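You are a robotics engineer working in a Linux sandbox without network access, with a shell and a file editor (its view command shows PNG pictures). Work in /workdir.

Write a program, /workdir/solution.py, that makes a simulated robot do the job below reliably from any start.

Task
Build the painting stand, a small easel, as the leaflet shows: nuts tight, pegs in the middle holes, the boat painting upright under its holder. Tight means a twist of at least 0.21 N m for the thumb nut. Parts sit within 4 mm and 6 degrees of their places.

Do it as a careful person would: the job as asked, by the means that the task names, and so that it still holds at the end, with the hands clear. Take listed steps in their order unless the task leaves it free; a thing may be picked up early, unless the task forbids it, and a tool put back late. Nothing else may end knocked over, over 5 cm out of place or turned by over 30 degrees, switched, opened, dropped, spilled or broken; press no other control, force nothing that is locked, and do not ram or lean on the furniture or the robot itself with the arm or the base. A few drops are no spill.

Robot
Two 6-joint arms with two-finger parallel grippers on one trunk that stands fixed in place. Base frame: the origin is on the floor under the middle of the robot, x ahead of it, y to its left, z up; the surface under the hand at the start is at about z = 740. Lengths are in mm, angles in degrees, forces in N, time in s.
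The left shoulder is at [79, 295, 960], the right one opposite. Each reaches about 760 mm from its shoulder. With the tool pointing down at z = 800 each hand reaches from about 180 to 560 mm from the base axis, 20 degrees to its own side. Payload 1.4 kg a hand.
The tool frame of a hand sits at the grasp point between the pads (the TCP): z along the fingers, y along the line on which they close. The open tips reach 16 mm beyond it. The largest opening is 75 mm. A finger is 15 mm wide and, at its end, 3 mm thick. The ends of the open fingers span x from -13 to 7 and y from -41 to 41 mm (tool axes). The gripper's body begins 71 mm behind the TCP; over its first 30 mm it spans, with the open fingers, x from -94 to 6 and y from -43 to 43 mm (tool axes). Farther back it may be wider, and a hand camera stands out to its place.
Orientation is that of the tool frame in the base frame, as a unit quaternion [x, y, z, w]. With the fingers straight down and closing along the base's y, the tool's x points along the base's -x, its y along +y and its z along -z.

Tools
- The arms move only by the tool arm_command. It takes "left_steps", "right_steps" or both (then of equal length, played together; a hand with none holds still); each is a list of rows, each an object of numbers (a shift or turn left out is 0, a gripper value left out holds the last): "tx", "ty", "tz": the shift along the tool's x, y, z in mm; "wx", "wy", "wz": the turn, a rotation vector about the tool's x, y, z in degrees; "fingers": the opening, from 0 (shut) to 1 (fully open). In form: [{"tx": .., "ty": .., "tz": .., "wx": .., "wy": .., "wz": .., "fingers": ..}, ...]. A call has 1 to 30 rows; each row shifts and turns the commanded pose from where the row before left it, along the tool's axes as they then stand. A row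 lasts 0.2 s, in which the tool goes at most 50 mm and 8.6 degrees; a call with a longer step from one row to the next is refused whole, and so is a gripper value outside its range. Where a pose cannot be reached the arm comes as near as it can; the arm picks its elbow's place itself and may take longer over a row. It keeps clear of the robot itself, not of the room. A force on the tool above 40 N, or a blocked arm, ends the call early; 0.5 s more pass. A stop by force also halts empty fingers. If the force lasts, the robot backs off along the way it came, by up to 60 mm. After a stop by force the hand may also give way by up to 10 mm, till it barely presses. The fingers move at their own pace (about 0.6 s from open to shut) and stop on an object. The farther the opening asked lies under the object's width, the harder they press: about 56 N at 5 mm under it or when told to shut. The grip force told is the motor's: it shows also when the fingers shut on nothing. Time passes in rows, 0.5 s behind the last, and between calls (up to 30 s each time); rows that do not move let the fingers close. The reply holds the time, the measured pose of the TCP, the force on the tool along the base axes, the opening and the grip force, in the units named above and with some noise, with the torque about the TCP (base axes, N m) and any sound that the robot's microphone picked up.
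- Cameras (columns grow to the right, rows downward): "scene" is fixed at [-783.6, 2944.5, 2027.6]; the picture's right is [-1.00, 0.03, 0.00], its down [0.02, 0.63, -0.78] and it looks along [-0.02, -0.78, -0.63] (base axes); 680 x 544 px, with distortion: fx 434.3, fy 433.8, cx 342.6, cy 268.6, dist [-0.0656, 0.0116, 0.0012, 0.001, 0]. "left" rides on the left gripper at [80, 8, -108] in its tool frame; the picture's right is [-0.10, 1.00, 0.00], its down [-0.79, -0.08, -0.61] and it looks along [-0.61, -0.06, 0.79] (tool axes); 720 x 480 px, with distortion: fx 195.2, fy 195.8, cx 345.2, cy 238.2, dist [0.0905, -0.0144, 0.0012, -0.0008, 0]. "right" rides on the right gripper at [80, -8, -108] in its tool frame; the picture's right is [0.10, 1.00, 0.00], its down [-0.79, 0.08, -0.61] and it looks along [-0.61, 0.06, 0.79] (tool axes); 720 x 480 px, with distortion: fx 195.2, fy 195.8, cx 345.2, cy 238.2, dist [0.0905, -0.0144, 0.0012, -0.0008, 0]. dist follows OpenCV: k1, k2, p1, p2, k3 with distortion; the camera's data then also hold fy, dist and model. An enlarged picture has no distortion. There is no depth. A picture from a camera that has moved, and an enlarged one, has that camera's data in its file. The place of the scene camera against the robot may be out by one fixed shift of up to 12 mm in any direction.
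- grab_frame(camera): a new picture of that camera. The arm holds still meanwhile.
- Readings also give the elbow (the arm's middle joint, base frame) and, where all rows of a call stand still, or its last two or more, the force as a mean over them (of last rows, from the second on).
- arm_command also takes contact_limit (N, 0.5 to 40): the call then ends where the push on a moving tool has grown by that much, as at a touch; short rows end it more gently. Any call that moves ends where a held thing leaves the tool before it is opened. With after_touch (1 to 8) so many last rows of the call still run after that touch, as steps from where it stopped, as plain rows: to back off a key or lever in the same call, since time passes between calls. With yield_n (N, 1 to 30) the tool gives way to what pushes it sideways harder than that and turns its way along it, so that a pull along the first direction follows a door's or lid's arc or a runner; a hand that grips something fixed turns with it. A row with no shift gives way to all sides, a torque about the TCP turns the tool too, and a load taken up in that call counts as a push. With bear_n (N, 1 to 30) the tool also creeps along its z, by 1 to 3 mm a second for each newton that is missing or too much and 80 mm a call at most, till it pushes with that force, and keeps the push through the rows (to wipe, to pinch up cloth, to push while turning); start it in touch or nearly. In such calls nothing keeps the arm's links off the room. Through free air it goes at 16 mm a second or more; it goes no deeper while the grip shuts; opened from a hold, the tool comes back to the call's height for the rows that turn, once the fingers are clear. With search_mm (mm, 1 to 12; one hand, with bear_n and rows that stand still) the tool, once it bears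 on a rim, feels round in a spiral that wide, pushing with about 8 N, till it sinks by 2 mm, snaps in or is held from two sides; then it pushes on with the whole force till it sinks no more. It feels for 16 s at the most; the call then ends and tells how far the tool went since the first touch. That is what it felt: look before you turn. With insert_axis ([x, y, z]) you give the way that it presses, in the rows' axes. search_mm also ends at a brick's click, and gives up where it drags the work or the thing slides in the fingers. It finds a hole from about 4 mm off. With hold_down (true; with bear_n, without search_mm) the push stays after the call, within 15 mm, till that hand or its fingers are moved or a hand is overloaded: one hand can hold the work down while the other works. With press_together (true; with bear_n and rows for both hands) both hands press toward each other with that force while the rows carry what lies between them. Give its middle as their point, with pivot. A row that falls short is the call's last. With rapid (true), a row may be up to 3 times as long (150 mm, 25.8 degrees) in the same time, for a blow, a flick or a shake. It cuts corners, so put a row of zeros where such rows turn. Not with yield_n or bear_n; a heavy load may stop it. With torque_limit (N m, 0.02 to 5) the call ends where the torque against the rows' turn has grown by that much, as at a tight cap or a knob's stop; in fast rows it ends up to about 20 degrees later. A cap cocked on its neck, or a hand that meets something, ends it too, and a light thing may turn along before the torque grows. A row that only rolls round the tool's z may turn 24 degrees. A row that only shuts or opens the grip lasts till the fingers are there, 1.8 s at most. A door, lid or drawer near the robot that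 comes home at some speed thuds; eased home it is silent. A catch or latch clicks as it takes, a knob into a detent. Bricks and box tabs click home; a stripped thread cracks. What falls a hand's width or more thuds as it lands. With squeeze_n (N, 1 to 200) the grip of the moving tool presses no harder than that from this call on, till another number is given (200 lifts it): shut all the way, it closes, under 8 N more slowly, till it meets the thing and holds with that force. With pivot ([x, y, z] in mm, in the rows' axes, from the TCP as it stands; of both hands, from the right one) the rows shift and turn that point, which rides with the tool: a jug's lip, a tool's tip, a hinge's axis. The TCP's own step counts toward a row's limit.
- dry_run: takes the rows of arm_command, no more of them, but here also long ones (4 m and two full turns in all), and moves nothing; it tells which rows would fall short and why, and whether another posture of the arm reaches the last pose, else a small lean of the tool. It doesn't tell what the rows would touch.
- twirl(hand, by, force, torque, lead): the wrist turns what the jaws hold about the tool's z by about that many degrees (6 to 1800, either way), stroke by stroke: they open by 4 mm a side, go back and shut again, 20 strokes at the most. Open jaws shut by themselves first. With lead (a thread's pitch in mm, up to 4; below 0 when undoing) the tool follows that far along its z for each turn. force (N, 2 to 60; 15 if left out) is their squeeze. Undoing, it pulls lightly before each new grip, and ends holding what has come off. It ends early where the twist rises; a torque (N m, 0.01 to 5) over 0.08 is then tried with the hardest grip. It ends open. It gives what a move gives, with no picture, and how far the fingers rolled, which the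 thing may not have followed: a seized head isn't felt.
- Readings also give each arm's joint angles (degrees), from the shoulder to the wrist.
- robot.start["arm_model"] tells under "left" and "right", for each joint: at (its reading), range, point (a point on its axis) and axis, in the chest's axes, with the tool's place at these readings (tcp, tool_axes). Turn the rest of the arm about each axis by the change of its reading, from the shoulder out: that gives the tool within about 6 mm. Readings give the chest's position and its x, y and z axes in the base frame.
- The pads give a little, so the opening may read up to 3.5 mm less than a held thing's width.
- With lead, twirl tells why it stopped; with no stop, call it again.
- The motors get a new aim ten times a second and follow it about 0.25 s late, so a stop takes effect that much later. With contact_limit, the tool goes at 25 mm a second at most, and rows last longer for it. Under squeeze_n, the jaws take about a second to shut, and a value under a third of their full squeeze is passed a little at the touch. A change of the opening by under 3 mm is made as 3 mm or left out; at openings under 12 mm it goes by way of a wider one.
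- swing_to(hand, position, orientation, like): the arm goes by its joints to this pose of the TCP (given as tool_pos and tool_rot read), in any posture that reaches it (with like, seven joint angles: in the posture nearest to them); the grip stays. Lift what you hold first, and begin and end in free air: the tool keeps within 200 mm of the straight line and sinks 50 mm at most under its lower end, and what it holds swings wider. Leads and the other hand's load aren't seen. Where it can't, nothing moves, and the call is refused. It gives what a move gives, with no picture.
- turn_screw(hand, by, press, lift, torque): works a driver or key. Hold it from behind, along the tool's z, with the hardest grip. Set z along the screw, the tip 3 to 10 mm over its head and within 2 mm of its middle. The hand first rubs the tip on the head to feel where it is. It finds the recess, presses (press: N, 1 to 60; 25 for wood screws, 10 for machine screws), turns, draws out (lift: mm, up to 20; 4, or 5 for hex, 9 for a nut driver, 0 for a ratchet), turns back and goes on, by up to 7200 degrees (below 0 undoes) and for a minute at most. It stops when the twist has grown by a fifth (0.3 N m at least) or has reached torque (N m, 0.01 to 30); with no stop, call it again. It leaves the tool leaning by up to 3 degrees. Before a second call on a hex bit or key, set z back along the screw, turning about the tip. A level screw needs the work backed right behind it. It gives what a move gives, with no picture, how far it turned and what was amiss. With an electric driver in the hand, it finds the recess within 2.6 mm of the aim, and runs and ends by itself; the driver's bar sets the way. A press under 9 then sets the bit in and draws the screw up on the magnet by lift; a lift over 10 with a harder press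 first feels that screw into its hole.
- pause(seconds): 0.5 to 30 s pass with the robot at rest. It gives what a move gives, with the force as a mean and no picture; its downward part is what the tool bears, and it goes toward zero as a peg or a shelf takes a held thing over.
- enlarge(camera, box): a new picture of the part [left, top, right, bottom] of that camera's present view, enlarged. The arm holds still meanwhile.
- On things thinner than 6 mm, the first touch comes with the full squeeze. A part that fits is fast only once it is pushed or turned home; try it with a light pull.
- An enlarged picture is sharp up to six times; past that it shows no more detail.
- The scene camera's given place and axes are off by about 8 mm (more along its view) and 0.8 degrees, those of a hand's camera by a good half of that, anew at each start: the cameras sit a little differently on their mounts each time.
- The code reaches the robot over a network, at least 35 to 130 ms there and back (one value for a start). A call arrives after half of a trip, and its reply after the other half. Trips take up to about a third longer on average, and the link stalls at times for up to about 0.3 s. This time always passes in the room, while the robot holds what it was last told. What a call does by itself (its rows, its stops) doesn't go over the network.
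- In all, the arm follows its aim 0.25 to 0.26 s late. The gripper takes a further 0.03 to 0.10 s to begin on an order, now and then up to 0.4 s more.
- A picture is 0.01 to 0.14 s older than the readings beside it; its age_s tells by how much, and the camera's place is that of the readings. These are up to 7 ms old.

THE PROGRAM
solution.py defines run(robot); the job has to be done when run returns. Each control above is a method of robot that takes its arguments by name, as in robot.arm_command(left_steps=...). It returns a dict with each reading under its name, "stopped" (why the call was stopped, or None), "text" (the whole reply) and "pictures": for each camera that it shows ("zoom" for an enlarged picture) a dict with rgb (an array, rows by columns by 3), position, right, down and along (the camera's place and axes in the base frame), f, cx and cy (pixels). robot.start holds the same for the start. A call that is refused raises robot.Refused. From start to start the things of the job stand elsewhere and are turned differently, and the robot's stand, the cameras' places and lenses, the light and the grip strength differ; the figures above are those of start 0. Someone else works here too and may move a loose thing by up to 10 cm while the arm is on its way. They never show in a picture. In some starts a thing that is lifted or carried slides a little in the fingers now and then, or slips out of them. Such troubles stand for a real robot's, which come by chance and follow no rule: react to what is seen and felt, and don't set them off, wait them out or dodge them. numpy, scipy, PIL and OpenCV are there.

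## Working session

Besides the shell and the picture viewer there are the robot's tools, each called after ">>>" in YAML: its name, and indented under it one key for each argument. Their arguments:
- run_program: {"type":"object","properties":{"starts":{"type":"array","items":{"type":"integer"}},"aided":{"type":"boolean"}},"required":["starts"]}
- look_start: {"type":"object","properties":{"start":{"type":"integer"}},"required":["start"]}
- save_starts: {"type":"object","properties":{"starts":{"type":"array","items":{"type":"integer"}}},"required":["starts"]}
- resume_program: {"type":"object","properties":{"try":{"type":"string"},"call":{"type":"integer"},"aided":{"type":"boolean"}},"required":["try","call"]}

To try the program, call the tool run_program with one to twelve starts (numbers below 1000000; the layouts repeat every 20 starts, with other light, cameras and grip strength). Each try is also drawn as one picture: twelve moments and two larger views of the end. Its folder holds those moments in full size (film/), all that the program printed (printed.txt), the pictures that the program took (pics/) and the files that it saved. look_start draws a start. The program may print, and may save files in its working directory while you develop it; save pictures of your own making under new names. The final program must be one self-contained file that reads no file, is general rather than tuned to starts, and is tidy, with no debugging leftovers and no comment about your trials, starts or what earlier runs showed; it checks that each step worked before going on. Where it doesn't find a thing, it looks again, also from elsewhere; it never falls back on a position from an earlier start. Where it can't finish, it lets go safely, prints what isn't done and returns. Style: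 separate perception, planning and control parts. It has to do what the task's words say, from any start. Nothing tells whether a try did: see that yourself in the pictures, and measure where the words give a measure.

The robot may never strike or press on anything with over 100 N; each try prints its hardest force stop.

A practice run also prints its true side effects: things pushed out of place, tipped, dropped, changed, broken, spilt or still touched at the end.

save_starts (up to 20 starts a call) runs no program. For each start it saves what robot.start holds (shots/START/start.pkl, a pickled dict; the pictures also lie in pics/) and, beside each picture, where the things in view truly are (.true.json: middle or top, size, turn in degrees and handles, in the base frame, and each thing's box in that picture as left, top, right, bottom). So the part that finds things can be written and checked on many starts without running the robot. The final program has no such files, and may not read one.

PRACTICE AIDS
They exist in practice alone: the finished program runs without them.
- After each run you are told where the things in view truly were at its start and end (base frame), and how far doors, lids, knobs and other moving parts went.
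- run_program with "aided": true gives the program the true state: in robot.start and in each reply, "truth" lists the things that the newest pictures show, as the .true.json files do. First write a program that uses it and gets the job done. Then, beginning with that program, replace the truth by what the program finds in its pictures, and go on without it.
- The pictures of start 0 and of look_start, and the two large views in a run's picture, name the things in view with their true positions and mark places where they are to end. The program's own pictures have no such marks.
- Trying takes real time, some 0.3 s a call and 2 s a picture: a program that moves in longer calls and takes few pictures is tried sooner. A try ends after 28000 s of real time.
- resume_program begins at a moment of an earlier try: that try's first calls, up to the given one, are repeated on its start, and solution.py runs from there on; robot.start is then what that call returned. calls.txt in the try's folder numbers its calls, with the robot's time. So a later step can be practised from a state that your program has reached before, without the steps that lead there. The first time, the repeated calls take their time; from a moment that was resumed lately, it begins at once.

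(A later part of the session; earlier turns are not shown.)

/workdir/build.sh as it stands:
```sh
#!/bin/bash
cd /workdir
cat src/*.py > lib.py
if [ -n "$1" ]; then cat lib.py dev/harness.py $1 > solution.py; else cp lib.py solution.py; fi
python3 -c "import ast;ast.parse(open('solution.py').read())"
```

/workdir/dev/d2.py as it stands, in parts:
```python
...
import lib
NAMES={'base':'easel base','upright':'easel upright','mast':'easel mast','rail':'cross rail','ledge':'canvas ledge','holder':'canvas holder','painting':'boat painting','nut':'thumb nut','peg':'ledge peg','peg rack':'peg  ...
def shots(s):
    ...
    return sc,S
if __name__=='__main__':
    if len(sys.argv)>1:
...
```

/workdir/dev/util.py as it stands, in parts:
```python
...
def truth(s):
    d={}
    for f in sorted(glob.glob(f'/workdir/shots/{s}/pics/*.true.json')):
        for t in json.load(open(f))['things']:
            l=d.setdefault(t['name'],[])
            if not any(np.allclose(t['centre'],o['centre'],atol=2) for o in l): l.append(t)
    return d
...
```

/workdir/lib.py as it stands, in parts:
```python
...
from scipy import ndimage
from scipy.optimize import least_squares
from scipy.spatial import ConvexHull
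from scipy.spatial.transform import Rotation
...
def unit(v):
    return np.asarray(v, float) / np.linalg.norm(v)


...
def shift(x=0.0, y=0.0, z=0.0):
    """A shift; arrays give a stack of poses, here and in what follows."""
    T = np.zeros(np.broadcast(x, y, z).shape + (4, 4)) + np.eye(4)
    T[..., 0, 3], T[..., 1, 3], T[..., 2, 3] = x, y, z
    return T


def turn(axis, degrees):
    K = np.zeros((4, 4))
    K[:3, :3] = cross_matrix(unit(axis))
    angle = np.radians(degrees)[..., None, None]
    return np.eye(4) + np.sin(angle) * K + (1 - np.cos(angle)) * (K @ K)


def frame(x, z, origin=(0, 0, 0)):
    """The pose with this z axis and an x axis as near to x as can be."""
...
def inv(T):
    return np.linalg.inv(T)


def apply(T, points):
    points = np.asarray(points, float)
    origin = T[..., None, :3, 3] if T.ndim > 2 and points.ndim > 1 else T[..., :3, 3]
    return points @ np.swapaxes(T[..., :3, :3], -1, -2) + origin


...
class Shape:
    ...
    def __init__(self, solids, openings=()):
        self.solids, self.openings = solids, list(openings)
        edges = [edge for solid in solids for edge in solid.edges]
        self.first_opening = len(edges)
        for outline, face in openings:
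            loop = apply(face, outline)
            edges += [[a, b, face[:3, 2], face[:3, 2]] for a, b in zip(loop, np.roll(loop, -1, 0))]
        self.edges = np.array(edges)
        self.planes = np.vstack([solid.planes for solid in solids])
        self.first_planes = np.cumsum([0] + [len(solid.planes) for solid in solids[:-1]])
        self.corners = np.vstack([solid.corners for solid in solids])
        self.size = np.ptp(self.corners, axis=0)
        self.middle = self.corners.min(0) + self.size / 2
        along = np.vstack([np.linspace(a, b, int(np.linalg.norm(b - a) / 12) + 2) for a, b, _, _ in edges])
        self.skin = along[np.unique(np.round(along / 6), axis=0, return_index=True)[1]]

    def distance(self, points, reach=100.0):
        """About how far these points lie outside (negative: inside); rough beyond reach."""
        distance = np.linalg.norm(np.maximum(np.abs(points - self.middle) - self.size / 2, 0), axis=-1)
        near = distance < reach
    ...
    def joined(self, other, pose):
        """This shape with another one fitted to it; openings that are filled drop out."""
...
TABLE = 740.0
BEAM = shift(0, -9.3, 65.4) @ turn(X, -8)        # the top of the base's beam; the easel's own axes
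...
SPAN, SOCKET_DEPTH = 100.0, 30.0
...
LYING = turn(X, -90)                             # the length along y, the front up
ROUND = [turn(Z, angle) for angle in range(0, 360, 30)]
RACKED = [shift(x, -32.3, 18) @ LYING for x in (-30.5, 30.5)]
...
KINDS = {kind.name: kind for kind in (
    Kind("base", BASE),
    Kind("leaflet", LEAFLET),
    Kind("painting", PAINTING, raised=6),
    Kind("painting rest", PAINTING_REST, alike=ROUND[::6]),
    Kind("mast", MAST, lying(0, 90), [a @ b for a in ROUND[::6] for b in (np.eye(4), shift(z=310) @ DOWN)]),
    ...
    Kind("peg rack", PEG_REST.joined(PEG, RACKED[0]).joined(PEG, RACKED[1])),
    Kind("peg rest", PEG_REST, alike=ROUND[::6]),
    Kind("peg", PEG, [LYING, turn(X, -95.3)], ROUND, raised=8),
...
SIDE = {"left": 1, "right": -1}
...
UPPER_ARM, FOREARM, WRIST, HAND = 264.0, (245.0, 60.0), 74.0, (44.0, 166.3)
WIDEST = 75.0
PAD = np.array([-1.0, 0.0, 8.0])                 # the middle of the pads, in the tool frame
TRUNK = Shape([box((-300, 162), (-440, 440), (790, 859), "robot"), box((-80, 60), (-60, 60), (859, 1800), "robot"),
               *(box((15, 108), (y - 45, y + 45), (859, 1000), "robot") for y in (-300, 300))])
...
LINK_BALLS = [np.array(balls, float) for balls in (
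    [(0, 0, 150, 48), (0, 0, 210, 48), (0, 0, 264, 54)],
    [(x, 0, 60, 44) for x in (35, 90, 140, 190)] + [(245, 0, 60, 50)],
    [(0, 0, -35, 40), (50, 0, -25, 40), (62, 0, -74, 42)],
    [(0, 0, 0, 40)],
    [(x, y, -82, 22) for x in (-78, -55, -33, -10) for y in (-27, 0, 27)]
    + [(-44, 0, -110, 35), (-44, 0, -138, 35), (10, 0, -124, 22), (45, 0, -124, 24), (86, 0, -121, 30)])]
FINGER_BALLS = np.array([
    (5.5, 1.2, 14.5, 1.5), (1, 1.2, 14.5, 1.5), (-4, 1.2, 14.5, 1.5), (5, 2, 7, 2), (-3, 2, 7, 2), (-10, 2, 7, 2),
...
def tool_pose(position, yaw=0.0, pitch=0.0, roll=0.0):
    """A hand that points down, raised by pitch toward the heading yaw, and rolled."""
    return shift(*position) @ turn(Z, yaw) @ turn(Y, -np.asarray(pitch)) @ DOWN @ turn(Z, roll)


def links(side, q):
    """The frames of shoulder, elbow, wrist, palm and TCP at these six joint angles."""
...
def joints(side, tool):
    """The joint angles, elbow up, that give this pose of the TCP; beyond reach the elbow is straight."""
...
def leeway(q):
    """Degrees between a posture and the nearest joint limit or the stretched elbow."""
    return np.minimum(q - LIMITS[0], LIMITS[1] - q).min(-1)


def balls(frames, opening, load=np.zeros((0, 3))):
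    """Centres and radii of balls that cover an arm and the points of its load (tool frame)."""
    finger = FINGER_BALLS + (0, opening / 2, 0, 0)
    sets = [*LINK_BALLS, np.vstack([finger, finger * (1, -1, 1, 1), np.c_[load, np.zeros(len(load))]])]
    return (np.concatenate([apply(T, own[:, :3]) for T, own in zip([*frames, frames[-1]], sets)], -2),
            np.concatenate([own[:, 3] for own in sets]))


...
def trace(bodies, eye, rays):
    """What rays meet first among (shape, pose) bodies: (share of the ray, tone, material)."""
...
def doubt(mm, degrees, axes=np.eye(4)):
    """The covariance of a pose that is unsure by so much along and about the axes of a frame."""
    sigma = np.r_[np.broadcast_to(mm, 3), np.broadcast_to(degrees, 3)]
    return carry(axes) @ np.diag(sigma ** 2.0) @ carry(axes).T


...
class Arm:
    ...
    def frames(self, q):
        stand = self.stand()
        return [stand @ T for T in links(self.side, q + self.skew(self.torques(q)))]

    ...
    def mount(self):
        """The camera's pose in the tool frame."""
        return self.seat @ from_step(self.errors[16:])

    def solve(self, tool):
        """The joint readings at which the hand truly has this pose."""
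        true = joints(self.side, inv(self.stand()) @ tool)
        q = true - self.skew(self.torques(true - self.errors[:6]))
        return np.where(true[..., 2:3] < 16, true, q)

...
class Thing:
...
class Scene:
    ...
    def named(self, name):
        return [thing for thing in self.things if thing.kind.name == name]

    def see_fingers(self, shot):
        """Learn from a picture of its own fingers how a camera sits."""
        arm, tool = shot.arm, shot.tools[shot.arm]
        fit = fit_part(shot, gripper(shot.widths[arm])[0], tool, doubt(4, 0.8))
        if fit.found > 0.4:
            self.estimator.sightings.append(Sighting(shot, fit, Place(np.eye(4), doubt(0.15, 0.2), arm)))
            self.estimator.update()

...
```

View /workdir/v/a.png

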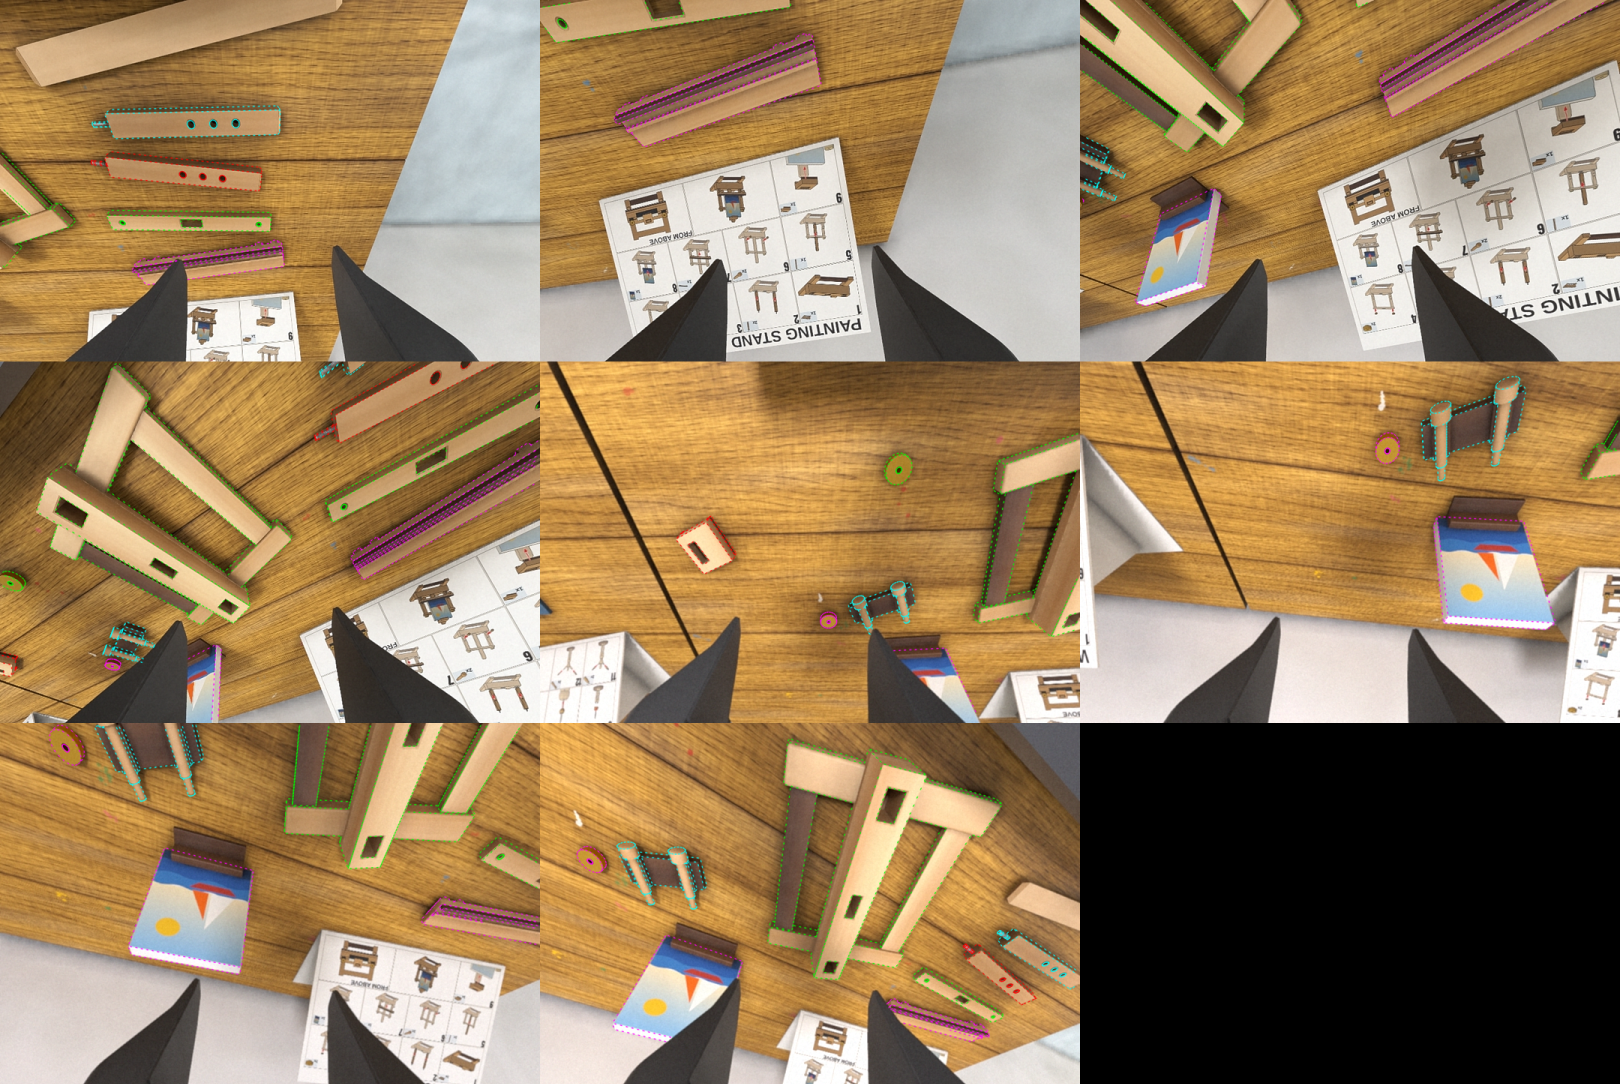

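```bash
cd /workdir && python3 - <<'E'
s=open('/workdir/src/10_geometry.py').read()
s=s.replace("from scipy.optimize import least_squares\n","from scipy.sparse.csgraph import dijkstra\n")
s=s.replace('''        self.skin = along[np.unique(np.round(along / 6), axis=0, return_index=True)[1]]
''','''        self.skin = along[np.unique(np.round(along / 6), axis=0, return_index=True)[1]]
        inner = self.middle + np.array(list(itertools.product(*(np.arange(-(h // 50), h // 50 + 1) * 25 for h in self.size))))
        self.points = np.vstack([along[np.unique(np.round(along / 11), axis=0, return_index=True)[1]],
                                 inner[self.distance(inner) < 0]])
''')
open('/workdir/src/10_geometry.py','w').write(s)
E
cat > src/60_plan.py <<'E'


# =============================================================================
# Planning: free postures, paths and viewpoints
# =============================================================================

NO_LOAD = np.zeros((0, 3))
MARGIN = 20.0


def load_points(hand):
    return apply(hand.load.place.pose, hand.load.shape.points) if hand.load else NO_LOAD


def raised(tool, mm):
    return shift(z=mm) @ tool


def backed(tool, mm):
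    """The tool drawn back, half along itself and half upward."""
    way = Z - tool[..., :3, 2]
    return shift(*np.moveaxis(way * mm / np.linalg.norm(way, axis=-1, keepdims=True), -1, 0)) @ tool


class Space:
    """The room that one hand has among some (shape, pose) bodies; the other arm counts if told."""

    def __init__(self, hand, bodies, load=NO_LOAD, other=True):
        self.hand, self.load = hand, load
        self.bodies = [(shape, inv(pose)) for shape, pose in bodies]
        self.other = balls(hand.other.frames(hand.other.q), hand.other.width) if other else None

    def room(self, q, opening):
        """The clearance in mm of each posture; the trunk and the joints' limits count as obstacles."""
        q = np.reshape(q, (-1, 6))
        room = 5 * (leeway(q) - 1)
        for part in np.array_split(np.flatnonzero(room > -30), len(q) // 300 + 1):
            if len(part):
                room[part] = np.minimum(room[part], self.gaps(q[part], np.broadcast_to(opening, len(q))[part]))
        return room

    def gaps(self, q, opening):
        centres, radii = balls(self.hand.frames(q), opening, self.load)
        wide = radii + np.where(radii > 20, 3, 0)
        gaps = centres[..., 2] - TABLE
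        for shape, back in self.bodies:
            gaps = np.minimum(gaps, shape.distance(apply(back, centres), wide + MARGIN + 15))
        gaps = [gaps - wide]
        read = balls(links(self.hand.side, q), opening, self.load)[0][:, ARM_BALLS:]
        gaps.append(4 * (TRUNK.distance(read, radii[ARM_BALLS:] + 10) - radii[ARM_BALLS:]))
        if len(self.load):
            gaps.append(apart(centres[:, -len(self.load):], 0, centres[:, :ARM_BALLS], radii[:ARM_BALLS]))
        if self.other:
            gaps.append(apart(centres, np.where(radii > 0, radii + 20, 0), *self.other))
        return np.hstack(gaps).min(1)

    def allows(self, tools, opening):
        """The least clearance along each list of true tool poses."""
        q = self.hand.solve(tools)
        room = (5 * (leeway(q) - 1)).min(0)
        for postures in q:
            alive = room > 0
            room[alive] = np.minimum(room[alive], self.room(postures[alive], np.broadcast_to(opening, len(room))[alive]))
        return room

    def path(self, start, goal, opening, rng):
        """Postures to go by, or None. The margin tapers off toward ends that have less."""
        ends = self.hand.tool(np.array([start, goal]))
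        least = self.room([start, goal], opening) - 1.5

        def free(q):
            tools = self.hand.tool(q)[:, None, :3]
            away = np.linalg.norm(tools - ends[:, :3], axis=2) @ (50, 0, 50, 1)
            return self.room(q, opening) >= np.minimum(MARGIN, (least + 0.12 * away).min(1))

        def passable(a, b):
            count = int(np.abs(b - a) @ REACHES / 12) + 3
            way = np.linspace(a, b, count)[1:-1]
            return free(way[count // 16::count // 8 + 1]).all() and free(way).all()

        if passable(start, goal):
            return [goal]
        clear = [move(end, mm) for end in ends for mm in (40, 80, 140, 220)
                 for move in (raised, backed, lambda tool, mm: tool @ shift(z=-mm))]
        for count in (150, 600):
            nodes = start + rng.uniform(-0.1, 1.1, (count, 1)) * (goal - start)
            nodes += (rng.normal(size=(count, 6)) * (22, 22, 22, 25, 20, 25) - (0, 14, 0, 0, 0, 0)) * rng.uniform(0.2, 1.6, (count, 1))
            nodes = np.vstack([self.hand.solve(np.array(clear)), nodes])
            nodes = np.vstack([start, goal, nodes[free(nodes)]])
            cost = np.linalg.norm((nodes[:, None] - nodes) * REACHES, axis=2) + 150
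            checked = set()
            for _ in range(count):
                length, before = dijkstra(cost, indices=1, return_predecessors=True)
                if np.isinf(length[0]):
                    break
                route = [0]
                while route[-1] != 1:
                    route.append(before[route[-1]])
                for a, b in zip(route, route[1:]):
                    if (a, b) not in checked and not passable(nodes[a], nodes[b]):
                        cost[a, b] = cost[b, a] = np.inf
                        break
                    checked.add((a, b))
                else:
                    return list(nodes[route[1:]])
        return None

    def viewpoints(self, points, toward=Z, distance=230.0, blinds=(), unlike=()):
        """Postures from which the hand's camera sees these points past the (shape, pose) blinds,
        best first: from about this way and distance, and from other ways than those in unlike."""
        hand, middle = self.hand, points.mean(0)
        yaw, pitch, roll, far, dip = (a.ravel() for a in np.meshgrid(
            np.arange(-90, 91, 12), np.arange(-12, 85, 12), (-80, -40, 0, 40, 80), distance * np.array([0.85, 1.1, 1.45]), (8, 20)))
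        turned = tool_pose((0, 0, 0), yaw, pitch, roll)
        rays = (turned @ turn(Y, -dip))[:, :3, 2]
        eyes = middle - rays * far[:, None]
        q = hand.solve(shift(*(eyes - apply(turned, hand.mount()[:3, 3])).T) @ turned)
        merit = -rays @ unit(toward) - np.abs(np.log(far / distance)) - np.abs(q - hand.q) @ REACHES / 6000 - np.abs(roll) / 800
        for way in unlike:
            merit -= 2 * np.clip(-rays @ way - 0.6, 0, 1)
        order = np.flatnonzero(leeway(q) > 5)
        order = order[np.argsort(-merit[order])][:900]
        order = order[self.room(q[order], WIDEST if hand.load is None else hand.width) > MARGIN][:120]
        for k in order:
            sights = points - eyes[k]
            free = (1 - trace(blinds, eyes[k], sights)[0]) * np.linalg.norm(sights, axis=1) < 4
            if self.other:
                lines = eyes[k] + sights[:, None] * np.linspace(0.2, 0.9, 8)[:, None]
                free &= apart(lines, 0, self.other[0][:BODY_BALLS], self.other[1][:BODY_BALLS]).min(1) > -5
            merit[k] += 2.5 * free.mean()
        return q[order[np.argsort(-merit[order])]]


def apart(centres, radii, others, their_radii):
    """How far each ball stays from the nearest of the others."""
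    squares = ((centres ** 2).sum(-1)[..., None] + (others ** 2).sum(-1)[..., None, :]
               - 2 * centres @ np.swapaxes(others, -1, -2))
    return (np.sqrt(np.maximum(squares, 0)) - their_radii).min(-1) - radii
E
cat > src/62_grasp.py <<'E'


# =============================================================================
# Planning: grasps, and the way of a part to its place
# =============================================================================

def pinches(axis, width, points, merit=0.0, depths=(3, 7, 10, 12.5), at=np.eye(4)):
    """Rows (tool pose in the part's frame, width, merit): the jaws close along the axis and
    have one of the points this far beyond the TCP; the fingers may come from any side."""
    square = frame(np.roll(axis, 1), axis) @ turn(X, 90)
    return [(at @ shift(*point) @ square @ turn(Y, angle) @ flip @ shift(-PAD[0], 0, -depth), width,
             merit - 0.35 * abs(depth - 5) - 0.03 * k)
            for k, point in enumerate(points) for angle in range(0, 360, 10) for flip in ROUND[::6] for depth in depths]


def along(axis, places, through=(0, 0, 0)):
    return [np.add(through, place * axis) for place in places]


@functools.lru_cache(maxsize=None)
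def grasps(kind):
    """All ways to hold a part: (tool poses in its frame, widths, merits)."""
    rows = {
        "base": lambda: pinches(Y, 40.4, along(X, (0, -25, 25), -16 * Z), depths=(4,), at=BEAM),
        "upright": lambda: pinches(X, 24, along(Z, (135, 110, 160, 85, 175))) + pinches(Y, 18, along(Z, (135, 160)), -4),
        "mast": lambda: pinches(X, 30, along(Z, (235, 260, 285, 200, 155))) + pinches(Y, 12, along(Z, (260, 155)), -4),
        "rail": lambda: pinches(Y, 24, along(X, (0, 45), 7 * Z)) + pinches(Z, 14, along(X, (0, 45), 7 * Z), -4),
        "ledge": lambda: (pinches(Y, 5, along(X, (0, -45, 45, -80, 80), (0, -19.5, 26)), depths=(11, 12.5))
                          + pinches(Y, 44, along(X, (0, -45, 45), 14 * Z), 3)),
        "painting": lambda: pinches(Y, 16, [(x, 0, z) for z in (166, 145, 120) for x in (-52, 52)] + [(0, 0, 166)], depths=(5,)),
        "holder": lambda: pinches(X, 56, along(Y, (-8, -17, 2), 15 * Z)) + pinches(Y, 52, [13 * Z], -1),
        "peg": lambda: pinches(X, 20, [6 * Z]) + pinches(X, 12.2, [22 * Z], -2),
        "nut": lambda: pinches(X, 28, [9 * Z], depths=(10, 12.5)),
    }[kind.name]()
    rows = [(same @ tool, width, merit) for same in kind.alike[:6] for tool, width, merit in rows]
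    return tuple(np.array(column, float) for column in zip(*rows))


def spread(width):
    """How far the jaws open to pass round a thing of this width."""
    return np.minimum(width + 15, WIDEST)


class Goal:
    """Poses at which a part may be let go, and the shift from there to where its way in begins."""

    def __init__(self, poses, entry=40 * Z, merits=0.0):
        self.poses, self.entry = np.reshape(poses, (-1, 4, 4)), np.asarray(entry, float)
        self.merits = np.broadcast_to(merits, len(self.poses))

    def merit(self, space, tools, widths):
        """For each grasp: how well it suits the best of the poses, and which that is."""
        ends = (self.poses[:, None] @ tools).reshape(-1, 4, 4)
        shares = np.linspace(0, 1, int(np.linalg.norm(self.entry) / 45) + 2)
        widths = np.tile(widths, len(self.poses))
        room = space.allows(np.array([ends, backed(ends, 20), backed(ends, 45)]), np.minimum(widths + 9, WIDEST))
        alive = room > 0
        room[alive] = np.minimum(room[alive], space.allows(shift(*np.outer(self.entry, shares[1:]))[:, None] @ ends[alive], widths[alive]))
        ease = leeway(space.hand.solve(ends))
        merit = np.where(room > 1, np.minimum(room, 8) * 0.5 + np.minimum(ease, 25) * 0.1, -np.inf)
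        merit = merit.reshape(len(self.poses), -1) + self.merits[:, None]
        return merit.max(0), merit.argmax(0)


class Move:
    """One hand takes a part by a grasp and brings it to a pose, its goal or a stop on the way."""

    def __init__(self, merit, hand, tool, width, pose, last):
        self.merit, self.hand, self.tool, self.width, self.pose, self.last = merit, hand, tool, width, pose, last


class Router:
    """Plans how a thing that lies on the table gets to a goal."""

    def __init__(self, scene, hands, thing):
        self.thing, self.hands = thing, hands
        self.others = scene.bodies(but=(thing,))
        self.spaces = {hand: Space(hand, self.others, other=False) for hand in hands}
        self.tools, self.widths, self.merits = grasps(thing.kind)

    def takes(self, hand, pose, among):
        """How well each grasp among some takes the thing from this pose, or sets it down there."""
        merit = np.full(len(self.tools), -np.inf)
        among = among & ((pose @ self.tools)[:, 2, 2] < 0.2)
        if among.any():
            tools = pose @ self.tools[among]
            space = Space(hand, self.others + [(self.thing.shape, pose)], other=False)
            room = space.allows(np.array([tools, backed(tools, 20), backed(tools, 45), raised(tools, 45)]), spread(self.widths[among]))
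            ease = leeway(hand.solve(tools))
            merit[among] = np.where(room > 1, np.minimum(room, 3) + np.minimum(ease, 20) * 0.1 - tools[:, 2, 2] * 2, -np.inf)
        return merit

    def ends(self, hand, goal, among):
        merit, which = np.full(len(self.tools), -np.inf), np.zeros(len(self.tools), int)
        if among.any():
            merit[among], which[among] = goal.merit(self.spaces[hand], self.tools[among], self.widths[among])
        return merit, which

    def move(self, hand, merit, pose, last):
        k = merit.argmax()
        return Move(merit[k], hand, self.tools[k], self.widths[k], pose, last)

    def first(self):
        return {hand: self.takes(hand, self.thing.pose, np.isfinite(self.merits)) + self.merits for hand in self.hands}

    def direct(self, goal, first):
        moves = []
        for hand in self.hands:
            merit, which = self.ends(hand, goal, np.isfinite(first[hand]))
            merit += first[hand]
            moves.append(self.move(hand, merit, goal.poses[which[merit.argmax()]], True))
        return max(moves, key=lambda move: move.merit)

    def stop(self, pose, first):
        return max((self.move(hand, self.takes(hand, pose, np.isfinite(first[hand])) + first[hand], pose, False)
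                    for hand in self.hands), key=lambda move: move.merit)

    def by_way_of(self, goal, first, stops):
        """The best move to one of the stops from which the goal can be reached, with its merit."""
        last = {hand: self.ends(hand, goal, np.isfinite(self.merits))[0] + self.merits for hand in self.hands}
        best = Move(-np.inf, *[None] * 5)
        for pose, worth in stops:
            onward = max((self.takes(hand, pose, np.isfinite(last[hand])) + last[hand]).max() for hand in self.hands)
            if onward + worth > best.merit:
                move = self.stop(pose, first)
                move.merit = min(move.merit, onward) + worth + 0.1 * min(max(move.merit, onward), 20) - 2
                best = max(best, move, key=lambda move: move.merit)
        return best
E
cat > src/64_steps.py <<'E'


# =============================================================================
# Planning: where each part belongs, in the easel's own axes
# =============================================================================

class Seat:
    """A part's place on the easel, and the way and distance from which it goes in."""

    def __init__(self, kind, pose, way, travel, leans=(0,)):
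        self.kind, self.pose, self.way, self.travel, self.leans = KINDS[kind], BEAM @ pose, BEAM[:3, :3] @ way, travel, leans

    def goal(self, easel):
        poses = [easel @ self.pose @ turn(X, lean) @ same for lean in self.leans for same in self.kind.alike]
        return Goal(poses, easel[:3, :3] @ self.way * self.travel, np.repeat(-0.2 * np.abs(self.leans), len(self.kind.alike)))


UPRIGHT_TOP = 190 - SOCKET_DEPTH
HOLE = 75 - SOCKET_DEPTH
SEATS = {
    "left upright": Seat("upright", shift(-SPAN, 0, -SOCKET_DEPTH), Z, SOCKET_DEPTH + 15),
    "right upright": Seat("upright", shift(SPAN, 0, -SOCKET_DEPTH), Z, SOCKET_DEPTH + 15),
    "rail": Seat("rail", shift(z=UPRIGHT_TOP), Z, 35),
    "left nut": Seat("nut", shift(-SPAN, 0, UPRIGHT_TOP + 14), Z, 22),
    "right nut": Seat("nut", shift(SPAN, 0, UPRIGHT_TOP + 14), Z, 22),
    "mast": Seat("mast", shift(z=-SOCKET_DEPTH), Z, SOCKET_DEPTH + UPRIGHT_TOP + 29),
    "left peg": Seat("peg", shift(-SPAN, -67, HOLE) @ LYING, -Y, 32),
    "right peg": Seat("peg", shift(SPAN, -67, HOLE) @ LYING, -Y, 32),
    "ledge": Seat("ledge", shift(0, -32, HOLE - 1.9), Z, 28, (0, 4, 8)),
    "painting": Seat("painting", shift(0, -20, HOLE + 18.1), Z, 22),
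    "holder": Seat("holder", shift(0, -11, HOLE + 191.1), Z, 60)}
E
python3 - <<'E'
s=open('/workdir/src/30_arm.py').read()
s=s.replace('''def balls(frames, opening, load=np.zeros((0, 3))):
    """Centres and radii of balls that cover an arm and the points of its load (tool frame)."""
    finger = FINGER_BALLS + (0, opening / 2, 0, 0)
    sets = [*LINK_BALLS, np.vstack([finger, finger * (1, -1, 1, 1), np.c_[load, np.zeros(len(load))]])]
    return (np.concatenate([apply(T, own[:, :3]) for T, own in zip([*frames, frames[-1]], sets)], -2),
            np.concatenate([own[:, 3] for own in sets]))
''','''def balls(frames, opening, load=np.zeros((0, 3))):
    """Centres and radii of balls that cover an arm and the points of its load (tool frame)."""
    tool, sets = frames[-1], list(zip(frames, LINK_BALLS))
    sets += [(tool @ shift(y=s * np.asarray(opening) / 2), FINGER_BALLS * (1, s, 1, 1)) for s in (-1, 1)]
    sets.append((tool, np.c_[load, np.zeros(len(load))]))
    return np.concatenate([apply(T, own[:, :3]) for T, own in sets], -2), np.concatenate([own[:, 3] for _, own in sets])
''')
s=s.replace('''FINGER_BALLS = np.array([''','''ARM_BALLS, BODY_BALLS = 8, sum(map(len, LINK_BALLS))
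FINGER_BALLS = np.array([''')
s=s.replace('''WIDEST = 75.0
''','''REACHES = np.array([8.0, 8, 7, 4.5, 4, 3])        # mm that the hand moves for a degree of each joint
WIDEST = 75.0
''')
open('/workdir/src/30_arm.py','w').write(s)
s=open('/workdir/src/50_scene.py').read()
s=s.replace('''    def see_fingers(''','''    def bodies(self, but=()):
        return [(thing.shape, thing.pose) for thing in self.things if thing not in but]

    def see_fingers(''')
open('/workdir/src/50_scene.py','w').write(s)
E
cat > dev/sim.py <<'E'
from util import *
import lib
class FH(Arm):
    def __init__(s,n):
        super().__init__(SIDE[n],shift(80,8*SIDE[n],-108)@frame((-.1*SIDE[n],1,0),(-.61,-.06*SIDE[n],.79))); s.name=n; s.load=None; s.q=joints(s.side,tool_pose((270,s.side*400,1000),s.side*15,0))
def world(L):
    H=[FH('left'),FH('right')]; H[0].other,H[1].other=H[1],H[0]
    sc=Scene(H); tr=truth(L)
    def add(k,T): sc.things.append(Thing(KINDS[k],T,doubt(1,1)))
    for n,k in (('easel base','base'),('easel upright','upright'),('easel mast','mast'),('cross rail','rail'),('canvas ledge','ledge'),('canvas holder','holder'),('boat painting','painting'),('thumb nut','nut'),('peg rest','peg rest'),('leaflet','leaflet')):
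        for t in tr.get(n,[]):
            T=shift(*t['centre'][:2],TABLE)@turn(Z,t['yaw']+(180 if k in('upright','mast') else 0))
            add(k,T@KINDS[k].rests[0])
            if k=='painting': add('painting rest',T)
            if k=='peg rest':
                for R in RACKED: add('peg',T@R)
    return sc,H
if __name__=='__main__':
  site=shift(400,-20,TABLE)@turn(Z,-90)
  for L in map(int,sys.argv[1:]):
    sc,H=world(L); e=sc.named('base')[0]; e.place.pose=site; o=''; t0=time.time()
    for name,seat in SEATS.items():
        best=None
        for t in sc.named(seat.kind.name):
            r=Router(sc,H,t); f=r.first(); m=r.direct(seat.goal(site),f)
            if best is None or m.merit>best[0].merit: best=m,t,max(v.max() for v in f.values())
        m,t,fm=best
        o+=f" {name.replace('left ','l').replace('right ','r')[:4]}:"+(f"{m.hand.name[0]}{m.merit:.0f}" if np.isfinite(m.merit) else 'HOP' if np.isfinite(fm) else 'NOGRASP')
        sc.things.remove(t); e.shape=e.shape.joined(t.shape,seat.pose)
    print(L,round(time.time()-t0),o,flush=True)
E
./build.sh; export OMP_NUM_THREADS=1; python3 dev/sim.py 0 1 2 3 4 5 6 7 8 9 > v/o1 & python3 dev/sim.py 10 11 12 13 14 15 16 17 18 19 > v/o2; wait; cat v/o1 v/o2
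```

```text
0 2  lupr:l12 rupr:l11 rail:l8 lnut:l7 rnut:r6 mast:l10 lpeg:r11 rpeg:r12 ledg:l5 pain:NOGRASP hold:HOP
1 2  lupr:l12 rupr:l11 rail:l8 lnut:r6 rnut:r6 mast:l10 lpeg:HOP rpeg:HOP ledg:l5 pain:HOP hold:r5
2 2  lupr:l12 rupr:l11 rail:HOP lnut:r6 rnut:NOGRASP mast:l10 lpeg:r11 rpeg:r12 ledg:l5 pain:NOGRASP hold:HOP
3 2  lupr:l12 rupr:l11 rail:l8 lnut:r6 rnut:HOP mast:l10 lpeg:r9 rpeg:NOGRASP ledg:l5 pain:NOGRASP hold:HOP
4 2  lupr:l12 rupr:l11 rail:l8 lnut:l8 rnut:r7 mast:l10 lpeg:l11 rpeg:HOP ledg:l5 pain:r12 hold:HOP
10 2  lupr:l12 rupr:l11 rail:l8 lnut:r6 rnut:r7 mast:l10 lpeg:r11 rpeg:r12 ledg:HOP pain:NOGRASP hold:HOP
11 2  lupr:l12 rupr:l11 rail:l8 lnut:l7 rnut:r7 mast:l10 lpeg:HOP rpeg:r12 ledg:HOP pain:r12 hold:HOP
12 2  lupr:l12 rupr:l11 rail:l8 lnut:l8 rnut:r7 mast:l10 lpeg:HOP rpeg:r12 ledg:l5 pain:HOP hold:r5
13 1  lupr:l12 rupr:HOP rail:HOP lnut:r6 rnut:NOGRASP mast:l10 lpeg:r11 rpeg:r12 ledg:NOGRASP pain:HOP hold:HOP
14 2  lupr:l12 rupr:HOP rail:l8 lnut:r6 rnut:r7 mast:l10 lpeg:r9 rpeg:r12 ledg:HOP pain:HOP hold:HOP
15 2  lupr:l12 rupr:l11 rail:l8 lnut:r6 rnut:HOP mast:l10 lpeg:r11 rpeg:r12 ledg:l5 pain:HOP hold:r4
16 2  lupr:l12 rupr:l11 rail:NOGRASP lnut:l8 rnut:r7 mast:l10 lpeg:HOP rpeg:r12 ledg:l5 pain:r12 hold:HOP
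17 2  lupr:l12 rupr:HOP rail:l8 lnut:r6 rnut:r7 mast:NOGRASP lpeg:HOP rpeg:r12 ledg:l4 pain:HOP hold:HOP
18 2  lupr:l12 rupr:l11 rail:HOP lnut:r6 rnut:r7 mast:l10 lpeg:r11 rpeg:r12 ledg:l5 pain:NOGRASP hold:r5
19 2  lupr:l12 rupr:l11 rail:l8 lnut:r6 rnut:r7 mast:l10 lpeg:l11 rpeg:NOGRASP ledg:HOP pain:r12 hold:HOPTraceback (most recent call last):
  File "/workdir/dev/sim.py", line 27, in <module>
    m,t,fm=best
    ^^^^^^
TypeError: cannot unpack non-iterable NoneType object
```

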